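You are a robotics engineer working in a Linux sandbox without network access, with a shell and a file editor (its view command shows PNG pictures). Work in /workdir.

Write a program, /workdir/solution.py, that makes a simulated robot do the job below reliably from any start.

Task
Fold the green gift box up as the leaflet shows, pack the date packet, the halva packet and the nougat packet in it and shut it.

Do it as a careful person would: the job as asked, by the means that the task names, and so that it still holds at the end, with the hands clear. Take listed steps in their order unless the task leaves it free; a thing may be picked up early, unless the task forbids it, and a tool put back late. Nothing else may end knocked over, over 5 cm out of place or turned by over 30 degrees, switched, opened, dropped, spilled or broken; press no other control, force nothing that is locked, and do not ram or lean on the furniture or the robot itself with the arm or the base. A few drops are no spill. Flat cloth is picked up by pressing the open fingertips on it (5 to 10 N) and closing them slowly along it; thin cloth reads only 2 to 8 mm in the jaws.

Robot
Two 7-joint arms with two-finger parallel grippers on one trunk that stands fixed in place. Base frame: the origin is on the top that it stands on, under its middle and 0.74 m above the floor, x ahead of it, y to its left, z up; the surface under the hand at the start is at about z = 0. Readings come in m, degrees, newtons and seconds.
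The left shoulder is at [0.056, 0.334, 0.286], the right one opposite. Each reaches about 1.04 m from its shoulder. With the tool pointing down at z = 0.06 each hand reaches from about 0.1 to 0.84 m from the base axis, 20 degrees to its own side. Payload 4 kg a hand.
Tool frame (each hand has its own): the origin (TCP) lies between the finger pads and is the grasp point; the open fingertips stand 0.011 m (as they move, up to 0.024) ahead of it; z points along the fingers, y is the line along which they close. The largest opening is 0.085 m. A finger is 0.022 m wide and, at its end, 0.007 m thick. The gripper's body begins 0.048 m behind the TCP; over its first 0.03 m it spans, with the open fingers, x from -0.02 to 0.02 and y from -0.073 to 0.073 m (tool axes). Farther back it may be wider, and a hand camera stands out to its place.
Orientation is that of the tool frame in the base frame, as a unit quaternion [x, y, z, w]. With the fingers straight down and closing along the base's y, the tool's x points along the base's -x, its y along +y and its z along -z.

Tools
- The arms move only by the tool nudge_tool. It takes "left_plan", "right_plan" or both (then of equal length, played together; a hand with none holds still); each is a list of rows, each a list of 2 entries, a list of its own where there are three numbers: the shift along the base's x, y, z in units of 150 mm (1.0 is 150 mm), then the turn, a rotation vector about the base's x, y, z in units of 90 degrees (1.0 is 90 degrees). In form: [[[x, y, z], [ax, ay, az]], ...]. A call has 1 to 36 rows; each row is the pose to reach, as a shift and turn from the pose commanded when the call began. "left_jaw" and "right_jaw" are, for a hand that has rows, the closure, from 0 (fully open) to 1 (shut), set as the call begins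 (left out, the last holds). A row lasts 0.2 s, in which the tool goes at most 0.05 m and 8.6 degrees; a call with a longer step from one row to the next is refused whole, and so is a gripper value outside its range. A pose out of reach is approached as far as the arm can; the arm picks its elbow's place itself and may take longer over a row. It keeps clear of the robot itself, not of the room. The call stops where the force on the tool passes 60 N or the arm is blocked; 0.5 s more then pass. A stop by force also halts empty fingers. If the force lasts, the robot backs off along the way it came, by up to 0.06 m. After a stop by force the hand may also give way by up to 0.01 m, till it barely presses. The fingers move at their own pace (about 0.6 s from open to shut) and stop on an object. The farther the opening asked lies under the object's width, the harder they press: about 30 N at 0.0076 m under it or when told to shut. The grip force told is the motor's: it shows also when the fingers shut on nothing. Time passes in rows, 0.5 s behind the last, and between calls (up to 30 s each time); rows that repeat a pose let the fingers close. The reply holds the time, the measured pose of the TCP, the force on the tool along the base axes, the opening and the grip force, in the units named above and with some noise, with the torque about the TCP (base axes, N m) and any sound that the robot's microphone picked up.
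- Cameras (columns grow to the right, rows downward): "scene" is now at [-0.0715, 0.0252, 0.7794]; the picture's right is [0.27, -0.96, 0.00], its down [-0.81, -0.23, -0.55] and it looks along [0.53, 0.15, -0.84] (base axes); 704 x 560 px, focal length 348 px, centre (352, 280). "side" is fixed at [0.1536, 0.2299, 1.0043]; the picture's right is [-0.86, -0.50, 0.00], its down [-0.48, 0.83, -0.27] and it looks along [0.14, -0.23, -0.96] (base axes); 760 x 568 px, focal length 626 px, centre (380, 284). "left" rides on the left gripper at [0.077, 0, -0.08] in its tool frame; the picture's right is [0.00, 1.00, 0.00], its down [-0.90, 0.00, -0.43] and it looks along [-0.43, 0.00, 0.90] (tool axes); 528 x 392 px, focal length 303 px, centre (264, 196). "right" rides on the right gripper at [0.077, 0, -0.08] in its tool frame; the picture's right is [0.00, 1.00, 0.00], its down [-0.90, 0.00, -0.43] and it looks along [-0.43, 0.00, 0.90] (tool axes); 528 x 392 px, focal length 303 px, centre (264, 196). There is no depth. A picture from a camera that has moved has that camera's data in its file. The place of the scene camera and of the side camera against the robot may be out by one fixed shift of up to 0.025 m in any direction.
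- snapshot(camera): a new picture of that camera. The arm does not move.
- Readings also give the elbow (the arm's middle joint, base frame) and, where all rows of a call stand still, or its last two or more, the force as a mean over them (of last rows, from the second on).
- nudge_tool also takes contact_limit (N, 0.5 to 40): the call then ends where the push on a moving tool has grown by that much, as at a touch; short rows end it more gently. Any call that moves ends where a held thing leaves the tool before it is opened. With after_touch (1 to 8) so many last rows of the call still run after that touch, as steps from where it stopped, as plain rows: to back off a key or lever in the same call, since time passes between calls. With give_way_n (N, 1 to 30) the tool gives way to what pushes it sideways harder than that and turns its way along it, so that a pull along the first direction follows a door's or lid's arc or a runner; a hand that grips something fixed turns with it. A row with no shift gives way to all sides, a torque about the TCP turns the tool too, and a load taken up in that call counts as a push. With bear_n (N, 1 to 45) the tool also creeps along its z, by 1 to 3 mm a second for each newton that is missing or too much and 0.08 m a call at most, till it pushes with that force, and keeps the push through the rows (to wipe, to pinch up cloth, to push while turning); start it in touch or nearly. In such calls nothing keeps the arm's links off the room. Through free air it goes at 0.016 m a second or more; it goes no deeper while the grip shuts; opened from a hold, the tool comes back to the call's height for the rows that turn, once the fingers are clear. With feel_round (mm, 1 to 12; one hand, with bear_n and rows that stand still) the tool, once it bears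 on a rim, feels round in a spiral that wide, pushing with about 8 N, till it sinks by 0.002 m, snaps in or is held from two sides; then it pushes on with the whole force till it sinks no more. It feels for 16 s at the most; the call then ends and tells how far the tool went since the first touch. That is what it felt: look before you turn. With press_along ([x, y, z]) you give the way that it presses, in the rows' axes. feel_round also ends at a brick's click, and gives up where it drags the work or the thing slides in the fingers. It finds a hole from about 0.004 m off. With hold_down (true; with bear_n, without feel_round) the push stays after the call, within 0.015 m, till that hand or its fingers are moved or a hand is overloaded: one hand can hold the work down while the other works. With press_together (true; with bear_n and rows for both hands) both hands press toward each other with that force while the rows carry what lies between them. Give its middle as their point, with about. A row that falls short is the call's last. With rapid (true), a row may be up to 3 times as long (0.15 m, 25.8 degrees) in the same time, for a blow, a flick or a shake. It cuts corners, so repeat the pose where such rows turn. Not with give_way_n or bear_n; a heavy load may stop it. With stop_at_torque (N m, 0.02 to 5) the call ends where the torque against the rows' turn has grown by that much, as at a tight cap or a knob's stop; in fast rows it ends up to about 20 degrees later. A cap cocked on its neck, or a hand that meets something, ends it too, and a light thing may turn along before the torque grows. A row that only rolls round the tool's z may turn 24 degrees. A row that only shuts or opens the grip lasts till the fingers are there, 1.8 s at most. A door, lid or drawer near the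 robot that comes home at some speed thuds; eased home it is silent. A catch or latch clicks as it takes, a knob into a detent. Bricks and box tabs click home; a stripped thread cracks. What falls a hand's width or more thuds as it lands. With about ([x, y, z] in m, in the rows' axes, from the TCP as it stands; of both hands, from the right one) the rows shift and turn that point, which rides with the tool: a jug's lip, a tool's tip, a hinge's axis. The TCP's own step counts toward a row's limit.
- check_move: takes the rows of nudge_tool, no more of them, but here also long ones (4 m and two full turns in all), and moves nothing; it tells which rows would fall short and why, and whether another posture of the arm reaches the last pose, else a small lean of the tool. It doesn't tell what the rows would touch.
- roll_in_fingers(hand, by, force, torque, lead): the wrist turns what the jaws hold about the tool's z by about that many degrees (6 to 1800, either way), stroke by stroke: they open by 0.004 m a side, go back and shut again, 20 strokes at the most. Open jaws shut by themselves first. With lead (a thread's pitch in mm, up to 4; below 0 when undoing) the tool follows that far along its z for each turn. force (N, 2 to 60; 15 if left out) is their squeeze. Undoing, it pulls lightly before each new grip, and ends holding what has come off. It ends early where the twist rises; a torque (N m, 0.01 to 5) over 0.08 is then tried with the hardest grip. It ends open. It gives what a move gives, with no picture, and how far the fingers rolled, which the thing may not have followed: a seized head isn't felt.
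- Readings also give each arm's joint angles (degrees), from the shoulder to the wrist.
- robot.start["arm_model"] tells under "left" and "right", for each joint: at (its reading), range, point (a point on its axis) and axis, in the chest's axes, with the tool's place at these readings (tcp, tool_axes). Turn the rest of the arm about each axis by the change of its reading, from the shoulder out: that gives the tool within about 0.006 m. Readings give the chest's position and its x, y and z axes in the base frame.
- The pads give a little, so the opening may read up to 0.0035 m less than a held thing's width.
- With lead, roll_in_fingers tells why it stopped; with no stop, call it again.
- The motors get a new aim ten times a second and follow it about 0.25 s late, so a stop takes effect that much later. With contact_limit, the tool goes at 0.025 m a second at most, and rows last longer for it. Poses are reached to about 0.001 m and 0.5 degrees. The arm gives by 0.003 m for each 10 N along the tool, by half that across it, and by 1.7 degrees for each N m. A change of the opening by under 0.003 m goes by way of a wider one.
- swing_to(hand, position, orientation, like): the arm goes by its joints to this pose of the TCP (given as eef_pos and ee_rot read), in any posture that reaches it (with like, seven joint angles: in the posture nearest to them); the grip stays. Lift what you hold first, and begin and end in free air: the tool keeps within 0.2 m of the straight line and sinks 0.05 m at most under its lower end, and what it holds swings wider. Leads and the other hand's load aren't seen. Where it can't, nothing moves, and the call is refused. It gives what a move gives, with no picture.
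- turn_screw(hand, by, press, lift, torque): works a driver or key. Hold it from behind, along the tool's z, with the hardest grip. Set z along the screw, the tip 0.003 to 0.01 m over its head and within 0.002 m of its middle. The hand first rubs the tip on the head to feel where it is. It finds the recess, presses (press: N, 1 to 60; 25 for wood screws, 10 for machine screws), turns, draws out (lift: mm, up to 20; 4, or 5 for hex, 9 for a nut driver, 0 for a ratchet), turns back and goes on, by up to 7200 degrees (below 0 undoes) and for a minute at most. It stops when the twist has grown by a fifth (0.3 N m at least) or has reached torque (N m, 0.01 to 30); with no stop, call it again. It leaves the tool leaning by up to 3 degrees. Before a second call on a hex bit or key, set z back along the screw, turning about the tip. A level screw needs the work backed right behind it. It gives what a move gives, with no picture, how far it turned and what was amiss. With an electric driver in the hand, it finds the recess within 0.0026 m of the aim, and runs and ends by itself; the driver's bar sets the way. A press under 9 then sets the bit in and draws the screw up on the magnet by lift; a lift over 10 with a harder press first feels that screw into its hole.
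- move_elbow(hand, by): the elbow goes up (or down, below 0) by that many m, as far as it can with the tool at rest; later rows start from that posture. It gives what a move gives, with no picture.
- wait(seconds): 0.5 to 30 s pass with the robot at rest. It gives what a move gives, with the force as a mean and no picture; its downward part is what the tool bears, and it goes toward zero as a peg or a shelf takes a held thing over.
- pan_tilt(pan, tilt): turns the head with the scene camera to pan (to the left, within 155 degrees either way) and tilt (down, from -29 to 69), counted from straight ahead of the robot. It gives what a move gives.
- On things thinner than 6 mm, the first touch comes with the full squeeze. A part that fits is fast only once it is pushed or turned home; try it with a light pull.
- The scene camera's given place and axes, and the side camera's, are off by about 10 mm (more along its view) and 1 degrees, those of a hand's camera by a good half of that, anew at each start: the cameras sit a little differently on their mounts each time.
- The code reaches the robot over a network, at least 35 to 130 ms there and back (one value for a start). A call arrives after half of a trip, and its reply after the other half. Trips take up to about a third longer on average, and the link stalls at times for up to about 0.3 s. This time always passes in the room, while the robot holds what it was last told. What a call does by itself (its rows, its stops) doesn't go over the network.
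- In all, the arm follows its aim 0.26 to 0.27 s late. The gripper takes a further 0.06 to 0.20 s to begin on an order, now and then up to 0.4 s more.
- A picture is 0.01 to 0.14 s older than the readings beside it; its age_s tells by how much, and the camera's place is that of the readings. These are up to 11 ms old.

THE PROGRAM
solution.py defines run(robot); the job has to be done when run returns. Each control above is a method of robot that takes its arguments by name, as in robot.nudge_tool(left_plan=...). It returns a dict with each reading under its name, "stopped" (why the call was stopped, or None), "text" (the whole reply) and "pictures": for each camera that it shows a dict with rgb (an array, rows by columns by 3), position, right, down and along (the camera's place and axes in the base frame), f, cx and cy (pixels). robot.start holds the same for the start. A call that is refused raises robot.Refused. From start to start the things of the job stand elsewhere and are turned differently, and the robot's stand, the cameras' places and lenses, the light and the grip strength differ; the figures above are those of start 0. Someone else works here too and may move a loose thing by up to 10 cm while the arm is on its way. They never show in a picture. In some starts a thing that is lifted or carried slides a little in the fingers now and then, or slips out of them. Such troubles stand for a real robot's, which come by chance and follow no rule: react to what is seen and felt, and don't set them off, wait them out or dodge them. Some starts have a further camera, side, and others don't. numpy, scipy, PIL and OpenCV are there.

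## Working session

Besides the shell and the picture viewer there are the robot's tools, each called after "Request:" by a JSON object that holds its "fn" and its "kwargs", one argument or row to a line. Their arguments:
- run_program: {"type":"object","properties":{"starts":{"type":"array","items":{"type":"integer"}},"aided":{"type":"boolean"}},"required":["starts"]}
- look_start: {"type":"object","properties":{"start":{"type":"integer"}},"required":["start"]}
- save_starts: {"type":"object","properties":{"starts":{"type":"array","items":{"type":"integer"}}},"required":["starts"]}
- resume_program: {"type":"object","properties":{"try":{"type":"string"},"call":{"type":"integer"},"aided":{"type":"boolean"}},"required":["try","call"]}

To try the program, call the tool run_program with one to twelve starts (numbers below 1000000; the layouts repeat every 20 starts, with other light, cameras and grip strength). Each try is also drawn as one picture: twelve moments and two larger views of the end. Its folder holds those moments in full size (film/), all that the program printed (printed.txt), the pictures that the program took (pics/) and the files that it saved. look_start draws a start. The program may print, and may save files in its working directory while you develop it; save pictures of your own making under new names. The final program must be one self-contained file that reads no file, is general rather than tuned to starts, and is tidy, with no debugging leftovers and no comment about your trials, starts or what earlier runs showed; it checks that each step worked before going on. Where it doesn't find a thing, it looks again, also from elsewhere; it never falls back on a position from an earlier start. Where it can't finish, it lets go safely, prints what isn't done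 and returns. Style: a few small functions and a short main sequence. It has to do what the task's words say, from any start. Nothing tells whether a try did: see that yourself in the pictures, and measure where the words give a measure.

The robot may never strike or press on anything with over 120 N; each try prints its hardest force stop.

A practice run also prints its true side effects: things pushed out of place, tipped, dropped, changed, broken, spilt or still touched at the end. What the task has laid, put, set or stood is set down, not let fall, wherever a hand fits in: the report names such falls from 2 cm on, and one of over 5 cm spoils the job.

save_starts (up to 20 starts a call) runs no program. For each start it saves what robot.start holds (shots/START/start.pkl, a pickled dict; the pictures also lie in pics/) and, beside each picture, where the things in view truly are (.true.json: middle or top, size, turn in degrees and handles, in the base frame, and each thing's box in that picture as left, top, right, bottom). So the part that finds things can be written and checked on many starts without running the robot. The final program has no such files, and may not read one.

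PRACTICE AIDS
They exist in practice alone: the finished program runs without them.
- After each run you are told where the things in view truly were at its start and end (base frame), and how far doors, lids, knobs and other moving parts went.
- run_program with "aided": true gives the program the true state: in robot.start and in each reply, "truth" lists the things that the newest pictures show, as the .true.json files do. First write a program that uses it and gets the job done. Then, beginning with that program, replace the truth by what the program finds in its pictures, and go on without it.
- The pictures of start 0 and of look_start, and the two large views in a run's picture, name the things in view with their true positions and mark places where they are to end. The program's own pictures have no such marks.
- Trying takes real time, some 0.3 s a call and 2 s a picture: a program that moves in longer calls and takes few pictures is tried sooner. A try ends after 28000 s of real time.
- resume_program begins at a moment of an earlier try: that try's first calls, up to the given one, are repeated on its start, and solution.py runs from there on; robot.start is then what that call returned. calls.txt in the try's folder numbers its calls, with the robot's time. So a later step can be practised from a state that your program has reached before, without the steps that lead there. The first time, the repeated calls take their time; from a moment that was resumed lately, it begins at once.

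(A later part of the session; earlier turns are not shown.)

```bash
cd /workdir/src; cat f_plan.py
```

```text
# ---------------------------------------------------------------- choosing places

SHOULDER = {hand: np.array([58, 334 * sign, 286]) for hand, sign in SIGN.items()}
UPPER_ARM, FOREARM, WRIST = 420.8, 314.3, 309


def unit(vectors):
    return vectors / np.linalg.norm(vectors, axis=-1, keepdims=True)


def shortfall(margin, wanted):
    return 4 * np.maximum(0, 1 - margin / wanted) ** 2


def elbow_and_wrist(hand, poses, swivel):
    """Where they are, from the shoulder, when the elbow is swung outward by that angle."""
    wrist = (poses[..., :3, 3] - WRIST * poses[..., :3, 2] - SHOULDER[hand]).astype(np.float32)
    stretch, ahead = np.linalg.norm(wrist, axis=-1, keepdims=True), unit(wrist)
    leftward = unit(np.cross([0, 0, 1], ahead))
    sideways = cos(swivel) * np.cross(ahead, leftward) + sin(swivel) * SIGN[hand] * leftward
    bend = np.clip((stretch ** 2 + UPPER_ARM ** 2 - FOREARM ** 2) / (2 * stretch * UPPER_ARM), -1, 1)
    return UPPER_ARM * (bend * ahead + np.sqrt(1 - bend ** 2) * sideways), wrist


def reach_margin(hand, paths):
    """How far the elbow and wrist joints stay from their ends along each path, in about degrees."""
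    margins = []
    for swivel in (-25, 10, 50):
        elbow, wrist = elbow_and_wrist(hand, paths, swivel)
        x, y, z = np.einsum('pki,pkij->jpk', unit(wrist - elbow), paths[..., :3, :3])
        pitch, roll = np.degrees([np.arccos(np.clip(z, -1, 1)), np.unwrap(np.arctan2(y, x))])
        margins.append(np.minimum(117 - pitch, 175 - abs(roll)))
    stretch = np.linalg.norm(wrist, axis=-1)
    return np.min([np.max(margins, axis=0), (stretch - 240) / 2.5, (715 - stretch) / 5], axis=(0, 2))


def arm_margin(hand, paths):
    """How far a wrist stays from the other upper arm along the two hands' paths, beyond what they need."""
    other = OTHER[hand]
    wrist = elbow_and_wrist(hand, paths[hand], 0)[1] + SHOULDER[hand] - SHOULDER[other]
    elbow = elbow_and_wrist(other, paths[other], 0)[0]
    nearest = elbow * np.clip((wrist * elbow).sum(axis=-1, keepdims=True) / UPPER_ARM ** 2, 0, 1)
    return np.linalg.norm(wrist - nearest, axis=-1).min(axis=1) - 85


def both_paths(moves, poses):
    """Both hands' poses at the same moments, from home and back, if the moves are made in each of the frames."""
    home = {hand: np.broadcast_to(pose, poses.shape) for hand, pose in HOME.items()}
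    moments = [home]
    for move in moves:
        moments += [{**moments[-1], move.hand: poses @ pose} for pose in move.path]
    return {hand: np.stack([moment[hand] for moment in moments + [home]], axis=1) for hand in SIGN}


def strain(moves, poses):
    """How near the moves bring the arms to their limits and to each other."""
    paths = both_paths(moves, poses)
    return sum(shortfall(reach_margin(hand, paths[hand]), 8) + shortfall(arm_margin(hand, paths), 25) for hand in SIGN)


def hand_points(opening):
    """Points on the fingertips, the knuckles, the body and the camera, in the tool frame."""
    parts = (rectangle(22, opening + 14, finger_length(opening)), rectangle(40, 122 + opening / 3.5, -63),
             rectangle(76, 76, -70), rectangle(30, 40, -50) + (80, 0, 0))
    return np.vstack([np.vstack([corners, along_outline(corners, 30)[0]]) for corners in parts])


def thinned(points):
    """The lowest of the points in each square centimetre."""
    points = points[np.argsort(points[:, 2])]
    return points[np.unique(points[:, :2] // 10, axis=0, return_index=True)[1]]


def swept(moves):
    points, last = [], {}
    for move in moves:
        start, opening = last.get(move.hand, (move.path[0], 0))
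        last[move.hand] = move.path[-1], opening if move.opening is None else move.opening
        shape = hand_points(last[move.hand][1])
        points += [apply(pose, shape) for pose, in in_rows([start], zip(move.path), 25)]
    points = np.vstack(points)
    return thinned(points[points[:, 2] < 200])


def box_points(folds):
    sides = [apply(pose, along_outline(np.array([(x, y, 0) for x, y in PANELS[name][3]]), 8)[0]) for name, pose in panel_poses(folds).items()]
    return thinned(np.vstack(sides))


def cells_under(points):
    """The cells of TABLE inside the points' convex outline."""
    mask = np.zeros(TABLE.shape[:2], np.uint8)
    corners = np.round((points[:, 1::-1] - TABLE[0, 0, ::-1]) / CELL).astype(np.int32)
    return cv2.fillConvexPoly(mask, cv2.convexHull(corners), 1) > 0


def cells_at(points):
    mask = np.zeros(TABLE.shape[:2], bool)
    mask[tuple(np.clip((points[:, :2] - TABLE[0, 0]) // CELL, 0, np.subtract(mask.shape, 1)).astype(int).T)] = True
    return mask


def distance_to(cells):
    """Each cell's distance from the marked ones; below zero inside them."""
    return CELL * (ndimage.distance_transform_edt(~cells) - ndimage.distance_transform_edt(cells)).astype(np.float32)


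def room(distances, poses, points, height=25):
    """For each pose, how far the points stay from things that are that high at their rim and rise inward."""
    flat = np.einsum('pij,nj->pni', poses[:, :2, :2], points[:, :2]) + poses[:, None, :2, 3]
    cells = ((flat - TABLE[0, 0]) / CELL)[..., ::-1].astype(np.float32)
    away = cv2.remap(distances, cells, None, cv2.INTER_LINEAR, borderMode=cv2.BORDER_REPLICATE)
    return (away + 0.6 * np.maximum(points[:, 2] - height, 0)).min(axis=1)


def shadow(points, view):
    """The cells of TABLE that a thing with these corners stands on or hides."""
    eye = view.pose[:3, 3]
    return cells_under(np.vstack([points, eye + (points - eye) * eye[2] / (eye[2] - points[:, 2:])]))


MAST = cells_under(rectangle(92, 46) + (20, 0, 0))
COLUMNS = [rectangle(120, 110, 340) + point * (1, 1, 0) for point in SHOULDER.values()]


def risk(moves, poses, low, tall):
    """How near the moves come to low things, tall things and the arms' limits, if made in each of the frames."""
    points = swept(moves)
    return shortfall(room(low, poses, points), 10) + shortfall(room(tall, poses, points, np.inf), 12) + strain(moves, poses)


def things_on_table(view, box, packets):
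    """The cells of TABLE that hold something other than the flat blank and the packets."""
    ours = [shadow(corners, view) for corners in COLUMNS + [apply(packet.pose, rectangle(*packet.size)) for packet in packets]]
    free = bare_table(view, box) | (distance_to(np.any(ours, axis=0)) < 18)
    return np.any([ndimage.binary_opening(~free, np.ones((4, 4))), *map(cells_under, COLUMNS)], axis=0)


def footprint(packet):
    return cells_under(apply(packet.pose, rectangle(*packet.size)))


def frames(places):
    poses = np.tile(np.eye(4), (len(places), 1, 1))
    poses[:, :3, :3] = Rotation.from_rotvec(np.radians(places) * (0, 0, 1)).as_matrix()
    poses[:, :2, 3] = places[:, :2]
    return poses


BOX_PLACES = list(itertools.product(range(240, 421, 15), range(20, 341, 20), range(-36, 37, 9)))
PACKET_PLACES = frames(np.array(list(itertools.product(range(90, 611, 20), range(-320, 561, 20), range(-180, 180, 30)))))


def choose_place(box, folds, stage, things, packets):
    """The pose to bring the box to for the stage's steps, and the points that box and hands pass on the way and there."""
    places = np.array([place_of(box), *BOX_PLACES])
    poses, halfway = frames(places), frames((places + places[0]) / 2)
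    travel = np.linalg.norm((places - places[0]) * (1, 1, 3), axis=1)
    low, tall = distance_to(things), distance_to(MAST)
    routines = [step.hold + step.work for step in stage]
    outline, hands = box_points(folds), swept(sum(routines, []))
    moving = 1 + travel / 250 + risk(towing(folds)[0], poses, low, tall)
    moving += shortfall(np.minimum(room(low, halfway, outline), room(low, poses, outline)), 8)
    cost = sum(risk(moves, poses, low, tall) for moves in routines) + (travel > 0) * moving
    for packet in packets:
        away = distance_to(footprint(packet))
        nearest = np.min([room(away, halfway, outline), room(away, poses, outline), room(away, poses, hands)], axis=0)
        cost += np.minimum(shortfall(nearest, 12), 1.2)
    best = cost.argmin()
    choose_place.cost = cost[best]
    return poses[best], np.vstack([apply(halfway[best], outline), apply(poses[best], outline), apply(poses[best], hands)])


def plan_stages(box, folds, stages, things, packets):
    """The box's pose for the first stage, the points passed in all of them, and the packets that lie in the way."""
    places, passed, blocking = [box], [], []
    for stage in stages:
        free = [packet for packet in packets if packet.name not in blocking]
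        place, points = choose_place(places[-1], folds, stage, things, free)
        blocking += [packet.name for packet in free if room(distance_to(footprint(packet)), np.eye(4)[None], points)[0] < 5]
        places, passed = places + [place], passed + [points]
        folds = {**folds, **{crease: angle for step in stage for crease, angle in step.folds.items()}}
    return places[1:], thinned(np.vstack(passed)), blocking


def grasp(hand, packet, lean=0, offset=0):
    """The way down around a packet, in its frame."""
    pose = at((offset, 0, 4 + 11 * abs(sin(lean))), tool(0, lean), packet.size[1])
    return Move(hand, [over(pose), shift(z=120) @ pose, shift(z=35) @ pose, pose], packet.size[1] + 22)


def heading(hand, pose):
    """The pose's yaw, counted the way round that the wrist can turn from home."""
    return (place_of(pose)[2] - 135 * SIGN[hand] + 180) % 360 - 180 + 135 * SIGN[hand]


def route(hand, start, end, box, folds):
    """A carried packet's poses from above the start to above the end. It goes round the mast and the lid, and turns in the open."""
    def way_out(pose):
        x, y, _ = (np.linalg.inv(box) @ pose)[:3, 3]
        if x < 10 or 'back' not in folds:
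            return [pose[:2, 3], np.maximum(pose[:2, 3], (180, -np.inf))]
        side = np.copysign(max(abs(y), 200), y)
        return list(apply(box, [(x, y, 0), (x, side, 0), (-20, side, 0)])[:, :2])

    first, last = way_out(start), way_out(end)[::-1]
    points = first + [(first[-1] + last[0]) / 2] + last
    yaws = np.interp(range(len(points)), (1, len(points) - 2), (heading(hand, start), heading(hand, end)))
    return shift(z=90) @ frames(np.c_[points, yaws])


def grasp_choices(packet, low, tall, goal=None):
    """Grasps by rising risk, each with the packet turned end for end as the grasp has it. For a goal they are upright."""
    choices = []
    for hand, end, lean, offset in itertools.product(SIGN, (0, 180), (0, -18, 18, -36, 36), (0, -20, 20)):
        if goal is None or lean == offset == 0:
            move, pose = grasp(hand, packet, lean, offset), packet.pose @ spin(z=end)
            cost = risk([move], pose[None], low, tall)[0] + (abs(lean) + abs(offset)) / 60 - SIGN[hand] * (pose[1, 3] - 100) / 2000
            if goal is not None:
                cost += strain([move], goal[None])[0] + abs(heading(hand, pose) - heading(hand, goal)) / 900
            choices.append((cost, move, packet._replace(pose=pose)))
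    return sorted(choices, key=lambda choice: choice[0])


def choose_spot(packet, move, table, passed, low, tall):
    """Where to set a packet down with that grasp: on the table, clear of the passed points and easy to grasp again."""
    outline = along_outline(rectangle(*packet.size[:2]), 10)[0]
    poses = PACKET_PLACES[room(distance_to(~table), PACKET_PLACES, outline) > 0]
    needed = distance_to(np.any([ndimage.binary_dilation(cells_at(passed[passed[:, 2] < height]), iterations=reach)
                                 for height, reach in ((30, 4), (45, 2))], axis=0))
    cost = shortfall(room(needed, poses, outline), 15) + shortfall(room(low, poses, outline), 15)
    cost += risk([move], poses, low, tall) + risk([grasp(move.hand, packet)], poses, low, tall)
    cost += np.linalg.norm(poses[:, :2, 3] - packet.pose[:2, 3], axis=1) / 500
    choose_spot.cost = cost.min()
    return poses[cost.argmin()]
```

```bash
cd /workdir/src; cat z_dev.py lv.py res.py x3.py t_lib.py t_side.py mk.sh; ls /workdir/runs | tail -30
```

```text
import pickle, time
np.set_printoptions(precision=0, suppress=True, linewidth=170)
TRUTH = {}
PREV = {}
LOG = []
class Spy:
    def __init__(s, robot):
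        s._r = robot; s.start = robot.start; s.Refused = robot.Refused; s.n = 0; s.t = 0; s.note(robot.start); s.fmax = 0
    def note(s, r):
        for t in r.get('truth') or []: TRUTH[t['name']] = t
        s.t = r.get('time', s.t); s.last = r
    def __getattr__(s, k):
        f = getattr(s._r, k)
        def g(**a):
            r = f(**a); s.n += 1
            if isinstance(r, dict):
                s.note(r)
                LOG.append('%d %s t=%s %s | %s' % (s.n, k, r.get('time'), {q: v for q, v in a.items() if 'plan' not in q}, r['text'].replace('\n', '; ')))
            return r
        return g
def truebox():
    t = TRUTH['green gift box']; return frame(t['centre'][0]*1000, t['centre'][1]*1000, t['yaw']+90)
def truepacket(name):
    t = TRUTH[name + ' packet']; return shift(z=t['centre'][2]*1000) @ frame(t['centre'][0]*1000, t['centre'][1]*1000, t['yaw'])
def angles():
    A = {''.join(w[0] for w in k[15:].split()): t['now'] for k, t in TRUTH.items() if 'now' in t and k.startswith('green')}
    d = {k: v for k, v in A.items() if abs(v-PREV.get(k, 0)) > 2.5}; PREV.update(d)
    return ' '.join('%s=%.0f' % kv for kv in sorted(d.items()))
def f1(a): return '(' + ' '.join('%.1f' % v for v in a) + ')'
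def f0(a): return '(' + ' '.join('%.0f' % v for v in a) + ')'
def err(box): return f1(place_of(np.linalg.inv(box) @ truebox())) if 'green gift box' in TRUTH else ''
def keep(name, thing): pickle.dump(thing, open(name+'.pkl', 'wb'))
def note(*a):
    LOG.append('#### ' + ' '.join(map(str, a))); open('log.txt', 'w').write('\n'.join(LOG))
def report(job, name):
    r = job.arms.robot; extra = ''
    if name.startswith('pack') and TRUTH:
        job.eyes.view(); extra = ' '.join(p.name[0] + f0(place_of(np.linalg.inv(truebox()) @ truepacket(p.name))) for p in PACKETS if p.name not in job.packets)
    line = '%d t%.0f %s: %s e%s %s %s c%d %s' % (r.n, r.t, name.replace('fold the ', ''), f0(place_of(job.box)), err(job.box), angles(), f0(getattr(job, 'share', [])), job.arms.clicks, extra)
    job.share = []
    note(line)
    if RESUME or name.startswith("shut") or name.endswith(("left side", "flap", "nougat packet")): print(line)
    keep('state_%03d' % r.n, {k: v for k, v in job.__dict__.items() if k in ('box', 'folds', 'shape', 'centres', 'things', 'table', 'other_green', 'set_aside')} | dict(mounts=job.eyes.mounts, packets={k: p.pose for k, p in job.packets.items()}))
def traced(name):
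    f = getattr(Job, name)
    def g(job, *a):
        n = job.arms.robot.n; r = f(job, *a)
        if name == 'move_box': job.look(); line = 'tow %s off %s' % (f0(place_of(a[0])), f0(place_of(np.linalg.inv(a[0]) @ job.box)))
        if name == 'move_packet': line = 'aside %s %s %.1f' % (a[0], f0(place_of(job.packets[a[0]].pose)), choose_spot.cost)
        if name == 'search': line = 'search %s %s' % (a[0].name, f0(place_of(r.pose)))
        if name == 'grip': line = 'grip %s %s %.2f %s' % (a[1].name, a[0].hand, job.seen[0], f1((place_of(np.linalg.inv(job.seen[2]) @ truepacket(a[1].name)) + 90) % 180 - 90) if TRUTH else '')
        if name == 'recover': line = 'recovered'
        if name not in ('move_box', 'recover'): print('  %d %s' % (n, line))
        note(line); return r
    setattr(Job, name, g)
for _n in ('move_box', 'move_packet', 'search', 'grip', 'recover'): traced(_n)
_run = run
def run(robot):
    try: _run(Spy(robot))
    finally: note('end')

RESUME = RESUMES = LAST = None
def resume(job, work):
    global RESUME
    if RESUMES: RESUME = RESUMES[min(RESUMES, key=lambda t: abs(t - job.arms.robot.start['time']))]
    if not RESUME: return work[:[n for n, _ in work].index(LAST) + 1] if LAST else work
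    import zlib, base64
    S = pickle.loads(zlib.decompress(base64.b64decode(RESUME[0]))); job.eyes.mounts = S.pop('mounts'); P = S.pop('packets')
    job.packets = {p.name: p._replace(pose=P[p.name]) for p in PACKETS if p.name in P}; job.__dict__.update({'shape': S['folds'], **S}); job.arms.robot.n = RESUME[2]
    k = [n for n, _ in work].index(RESUME[1]); e = [n for n, _ in work].index(RESUME[3]) + 1 if RESUME[3] else None
    return work[k:e]
def slow(job, moves, cams=('scene',), first=0, last=99, every=1):
    """perform, with a picture and a line after each waypoint"""
    k = 0; A = job.arms
    for move in moves:
        for i, pose in enumerate(move.path):
            if k > last: return
            A.perform([move._replace(path=[pose], wait=move.wait * (i == len(move.path) - 1), push=move.push)], job.box); rep = A.reply; k += 1
            if k > first and k % every == 0:
                for c in cams: cv2.imwrite('s_%02d_%s.png' % (k, c), A.robot.snapshot(camera=c)['pictures'][c]['rgb'][..., ::-1])
                tip = apply(np.linalg.inv(job.box) @ A.pose(move.hand), (0, 0, finger_length(A.opening(move.hand))))
                print(k, 'c%d' % A.robot.n, 'tip', f0(tip), 'F', f0(rep[move.hand + '_ft_force']), 'e', err(job.box), angles())
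SLOW = {}
_fold = Job.fold
def fold(job, step, later):
    if step.name not in SLOW: return _fold(job, step, later)
    job.prepare(later); report(job, 'ready'); job.arms.perform(step.hold, job.box)
    slow(job, step.work, *SLOW[step.name]); job.arms.go_home(); job.shows(step); job.folds = job.shape = {**job.folds, **step.folds}
Job.fold = fold
import sys,re,glob,numpy as np
d='/workdir/runs/'+sys.argv[1]; a,b=int(sys.argv[2]),int(sys.argv[3]); J=len(sys.argv)>4
last={}
for l in open(d+'/log.txt'):
    if l.startswith('####'):
        if last.get('in'): print(l.strip()[:120])
        continue
    n=int(l.split()[0]); last['in']=a<=n<=b
    if not last['in']: continue
    head,t=l.split(' | ',1); o='%d %s %s'%(n,head.split()[1][:5],head.split()[2][2:])
    m=re.search(r"_jaw': ([\d.]+)",head)
    if m: o+=' j%.0f'%(85*(1-float(m.group(1))))
    for h in('left','right'):
        g=lambda k:np.array(eval(re.search(h+'_'+k+r': ([^;]*)',t).group(1)))
        if h+'_eef_pos' in t:
            p=g('eef_pos')*1000; f=g('ft_force')
            if np.abs(p-last.get(h,0)).max()>1.5 or np.abs(f).max()>3 or m:
                o+=' %s(%.0f %.0f %.0f) o%.0f'%(h[0].upper(),*p,g('opening')*1000)+(' F(%.0f %.0f %.0f)'%tuple(f) if np.abs(f).max()>2.5 else '')+(' q%s'%g('joint angles').astype(int) if J else '')
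            last[h]=p
    extra=[x for x in t.strip().split('; ') if not re.match(r'(left|right)_|time|chest|head|taken|(left|right) joints allow',x)]
    print(o,' '.join(extra)[:170])
# res.py 'step' 'last step' RUN:N [RUN:N ...]  -> builds a dev solution that resumes after call N of any of those runs
import os,sys,zlib,base64,subprocess,re,pickle
R={}
for a in sys.argv[3:]:
    r,n,*first=a.split(':'); d='/workdir/runs/'+r; n=int(n)
    t=[float(l.split()[1]) for l in open(d+'/calls.txt') if l.split()[0]==str(n)][0]
    R[t]=(base64.b64encode(zlib.compress(open(d+'/state_%03d.pkl'%n,'rb').read())).decode(),first[0] if first else sys.argv[1],n,sys.argv[2] or None,r)
open('/workdir/src/x_res.py','w').write('RESUMES = %r\n'%R)
subprocess.run(['/workdir/src/mk.sh','z_dev.py','x_res.py']+os.environ.get('X','').split()); print(list(R))
def show(job, tag, hand):
    A = job.arms; rep = A.reply; job.eyes.view(hand); PREV.clear()
    tip = apply(np.linalg.inv(job.box) @ A.pose(hand), (0, 0, finger_length(A.opening(hand))))
    print(tag, 'tip', f1(tip), 'o%.0f g%.0f' % (1000 * rep[hand + '_opening'], rep[hand + '_gripper_force']), 'F', f0(rep[hand + '_ft_force']), ' '.join(a for a in angles().split() if a[:3] in (hand[0] + 'ow', hand[0] + 'wt', hand[0] + 'iw')), 'c%d' % A.clicks)
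def fold(job, step, later):
    A = job.arms; job.prepare(later[:1]); c0 = A.clicks; A.perform(step.hold, job.box); hand = step.work[0].hand
    A.perform(step.work[:7], job.box)
    for k, m in enumerate(step.work[7:12]):
        A.perform([m], job.box); show(job, k, hand)
    if A.clicks == c0:
        for k, m in enumerate(step.work[7:12]):
            A.perform([m], job.box); show(job, 'again', hand)
    A.perform(step.work[12:13], job.box); show(job, 'off', hand); A.perform(step.work[13:], job.box); A.go_home()
    job.folds = job.shape = {**job.folds, **step.folds}
Job.fold = fold
import sys,pickle,time,json,glob,os,re
from PIL import Image
exec(''.join(open('/workdir/src/'+f).read() for f in('a_geometry.py','b_vision.py','c_packets.py','d_steps.py','e_arms.py','f_plan.py','g_job.py')))
np.set_printoptions(precision=1,suppress=True,linewidth=200)
def rundir(r): return '/workdir/runs/'+r
def state(r,n=None):
    fs=sorted(glob.glob(rundir(r)+'/state_*.pkl')); fs=[f for f in fs if n is None or int(f.split('_')[-1][:-4])<=n]; return pickle.load(open(fs[-1],'rb'))
def pic(r,name):
    d=rundir(r); j=json.load(open(f'{d}/pics/{name}.json')); j['rgb']=np.array(Image.open(f'{d}/pics/{name}.png').convert('RGB')); cam=name.split('_')[1]
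    return View(j,cam,state(r)['mounts'][cam])
def draw(v,box,models,size=330,scale=2,centre=None):
    im=cv2.resize(np.clip(v.rgb,0,255).astype(np.uint8),None,fx=scale,fy=scale,interpolation=cv2.INTER_CUBIC)
    for folds,col in zip(models,((255,0,0),(0,0,255),(255,255,0))):
        for c in faces_seen(v,box,folds).values(): cv2.polylines(im,[np.round((v.project(apply(box,c))+.5)*scale-.5).astype(np.int32)],True,col,1)
    c=(v.project(apply(box,centre or (60,0,30)))*scale).astype(int); im=cv2.copyMakeBorder(im,size,size,size,size,0)
    return im[c[1]:c[1]+2*size,c[0]:c[0]+2*size,::-1]
def shots(r,cam='scene'):
    """call number -> picture name"""
    d=rundir(r); ns=[int(l.split()[0]) for l in open(d+'/log.txt') if re.match(r"\d+ snapshot.*'%s'"%cam,l)]
    fs=sorted(os.path.basename(f)[:-4] for f in glob.glob(d+'/pics/*_%s.png'%cam))
    return dict(zip(ns,fs[-len(ns):]))
STEPS=[s for st in FOLDING+(SHUTTING,) for s in st]
def fold_shots(r):
    """(step, folds before, box before, view, line) for each finished fold"""
    sh=shots(r); out=[]
    for l in open(rundir(r)+'/log.txt'):
        m=re.match(r'#### (\d+) t\d+ (.*?):',l)
        if m:
            for k,s in enumerate(STEPS):
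                if s.name.replace('fold the ','')==m.group(2):
                    n=int(m.group(1)); out.append((s,folded([STEPS[:k]]),state(r,n)['box'],pic(r,sh[max(q for q in sh if q<=n)]),l.strip()))
    return out
exec(open('/workdir/src/t_lib.py').read())
def calls(r):
    out={}
    for l in open(rundir(r)+'/log.txt'):
        if l[0]!='#': out[int(l.split()[0])]=l
    return out
def rd(l,k): return np.array(eval(re.search(k+r': ([^;\n]*)',l.split(' | ',1)[1]).group(1)))
def marks(r): return [(int(m.group(1)),m.group(2),l) for l in open(rundir(r)+'/log.txt') for m in [re.match(r'#### (\d+) t\d+ (.*?):',l)] if m]
def true_box(line):
    a,e=re.search(r'\(([^)]*)\) e\(([^)]*)\)',line).groups(); return np.array(e.split(),float)
if __name__=='__main__':
  for r,prev,hand in [a.split(',') for a in sys.argv[1:]]:
    n,_,line=[m for m in marks(r) if m[1].startswith(prev)][0]; box=state(r,n)['box']@frame(*true_box(line)); C=calls(r)
    k=[q for q in C if q>n and '%s_jaw\': 0.34'%hand in C[q]][0]; o='%-12s'%r
    if 'tow' in ''.join(l for l in open(rundir(r)+'/log.txt').read().split(line)[1].split('\n%d '%k)[0].split('\n') if l.startswith('#')): o+='T'
    for q in range(k+4,k+13):
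        l=C[q]; P=shift(*rd(l,hand+'_eef_pos')*1000); P[:3,:3]=Rotation.from_quat(rd(l,hand+'_ee_rot')).as_matrix(); P=np.linalg.inv(box)@P; op=rd(l,hand+'_opening')*1000
        tip=apply(P,(0,0,finger_length(op))); o+=' | %.0f %.1f %.1f o%.0f f%.0f%s'%(tip[0],abs(tip[1]),tip[2],op,rd(l,hand+'_ft_force')[2],'*'*('click' in l))
    print(o)
#!/bin/sh
cd /workdir/src; cat [a-h]_*.py "$@" > ../solution.py; python3 -m py_compile ../solution.py
035_start2
035_start3
035_start6
036_start0
036_start14
036_start7
037_start0
038_start0
039_start0
040_start0
041_start0
042_start0
042_start14
042_start4
042_start9
043_start0
044_start1
044_start10
044_start12
044_start13
044_start14
044_start17
044_start18
044_start3
044_start5
044_start6
044_start7
044_start9
045_start5
046_start5
```

```bash
cd /workdir; ls; ls runs/044_start5 runs/044_start5/film; ls *.png dev/*.png 2>/dev/null | head -60
```

```text
__pycache__
dev
pics
runs
shots
solution.py
src
start0
v
runs/044_start5:
calls.txt
film
film.png
log.txt
pics
printed.txt
solution.py
state_024.pkl
state_053.pkl
state_080.pkl
state_108.pkl
state_136.pkl

runs/044_start5/film:
00_0s.png
01_36s.png
02_89s.png
03_127s.png
04_179s.png
05_257s.png
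06_328s.png
07_415s.png
08_457s.png
09_493s.png
10_556s.png
11_606s.png
```

View /workdir/start0/pics/000_scene.png

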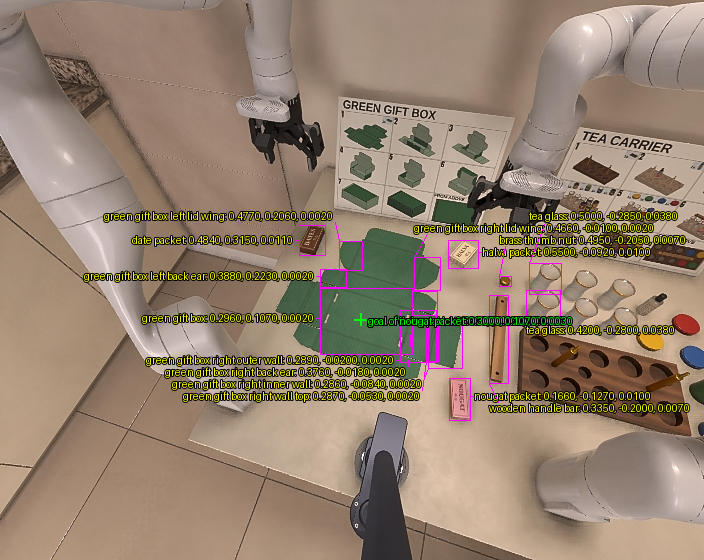

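```bash
cd /workdir/runs; cat 045_start5/printed.txt; echo; cat 046_start5/printed.txt; grep -l "rwt=\|lwt=" */printed.txt | head -40
```

```text
rolled tip (-0.9 -84.4 47.6) o57 g1 F (0 0 3) riw=23 row=89 rwt=78 c0
0 tip (-0.8 -76.9 36.1) o47 g0 F (1 0 3) riw=42 row=90 rwt=76 c0
1 tip (-0.2 -81.1 24.8) o38 g2 F (-1 -2 3) riw=63 row=90 rwt=76 c0
2 tip (0.4 -86.4 15.8) o28 g3 F (-0 -2 3) riw=79 row=88 rwt=78 c0
3 tip (0.6 -92.3 14.8) o21 g6 F (2 -3 3) riw=94 row=90 rwt=75 c0
4 tip (0.2 -96.1 13.1) o15 g3 F (1 -3 4) riw=109 row=90 rwt=69 c0
5 tip (-0.3 -97.6 7.8) o12 g2 F (-2 0 -2) riw=109 row=90 rwt=71 c0
6 tip (1.0 -97.4 6.9) o12 g3 F (-0 2 2) riw=109 row=90 rwt=71 c0
loose tip (0.3 -97.9 12.3) o18 g0 F (0 1 -0) riw=109 row=90 rwt=68 c0
tight tip (0.2 -97.0 12.0) o12 g16 F (-0 2 -1) riw=112 row=90 rwt=68 c0
down5 tip (0.2 -97.0 11.9) o12 g16 F (-1 1 0) riw=111 row=90 rwt=69 c0
down3 tip (0.3 -97.0 11.9) o12 g16 F (-3 1 6) riw=111 row=90 rwt=69 c0
down1 tip (0.3 -97.1 11.8) o12 g16 F (-1 2 10) riw=111 row=90 rwt=69 c0
off tip (0.9 -93.9 90.6) o25 g0 F (0 0 0) riw=66 row=52 rwt=43 c0
175 t465 right side: (390 101 -0) e(-0.0 -0.8 0.1)  () c0 
The box is folded, packed and shut.

0 tip (0.2 -86.4 16.8) o27 g4 F (-0 -3 4) riw=79 row=90 rwt=78 c0
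1 tip (0.9 -91.1 11.4) o25 g3 F (1 -4 3) riw=95 row=90 rwt=71 c0
2 tip (0.0 -93.9 9.4) o18 g4 F (-0 -4 3) riw=104 row=90 rwt=70 c0
3 tip (0.0 -94.8 8.9) o16 g6 F (-1 -4 4) riw=107 row=90 rwt=69 c0
4 tip (0.1 -96.7 8.8) o13 g10 F (-1 -4 9) riw=112 row=90 rwt=68 c0
again tip (-0.3 -86.1 14.0) o28 g2 F (-2 -2 1) riw=94 row=88 rwt=64 c0
again tip (0.5 -90.4 11.2) o25 g3 F (-1 -5 1) riw=100 row=90 rwt=66 c0
again tip (0.7 -94.6 10.7) o17 g5 F (-0 -8 6) riw=106 row=90 rwt=69 c0
again tip (0.5 -94.5 10.1) o17 g5 F (-0 -4 6) riw=106 row=90 rwt=69 c0
again tip (0.7 -96.8 9.7) o13 g9 F (-1 -5 8) riw=111 row=90 rwt=69 c0
off tip (-0.1 -91.5 91.3) o25 g0 F (-0 -0 -0) riw=64 row=52 rwt=44 c0
180 t480 right side: (390 101 -0) e(-1.0 -0.7 0.0) rwt=41 () c0 
0 tip (-0.5 85.5 14.9) o28 g0 F (0 -0 -1)  c0
1 tip (-0.1 89.5 10.6) o24 g0 F (-0 -1 0)  c0
2 tip (0.2 91.8 8.2) o19 g0 F (0 1 0)  c0
3 tip (-0.4 94.6 7.2) o15 g0 F (-0 1 -0)  c0
4 tip (0.4 97.4 5.3) o11 g0 F (-1 0 -0)  c0
again tip (0.3 85.4 15.1) o28 g0 F (0 1 -0)  c0
again tip (0.1 90.6 10.6) o24 g0 F (0 0 0)  c0
again tip (-0.6 92.6 8.1) o19 g0 F (0 -1 0)  c0
again tip (-0.0 94.8 7.2) o15 g0 F (0 0 0)  c0
again tip (-0.3 96.6 4.8) o11 g0 F (-0 0 0)  c0
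off tip (0.3 93.8 89.8) o25 g0 F (1 -0 -0)  c0
221 t540 left side: (391 101 0) e(-2.4 65.0 -0.4) riw=55 row=11 rwt=33 () c0 
The box is folded, packed and shut.
021_start0/printed.txt
022_start0/printed.txt
025_start0/printed.txt
026_start0/printed.txt
027_start0/printed.txt
028_start0/printed.txt
029_start0/printed.txt
030_start0/printed.txt
031_start0/printed.txt
032_start0/printed.txt
033_start0/printed.txt
034_start0/printed.txt
038_start0/printed.txt
040_start0/printed.txt
041_start0/printed.txt
042_start0/printed.txt
042_start4/printed.txt
042_start9/printed.txt
044_start1/printed.txt
044_start10/printed.txt
044_start17/printed.txt
044_start18/printed.txt
045_start5/printed.txt
046_start5/printed.txt
```

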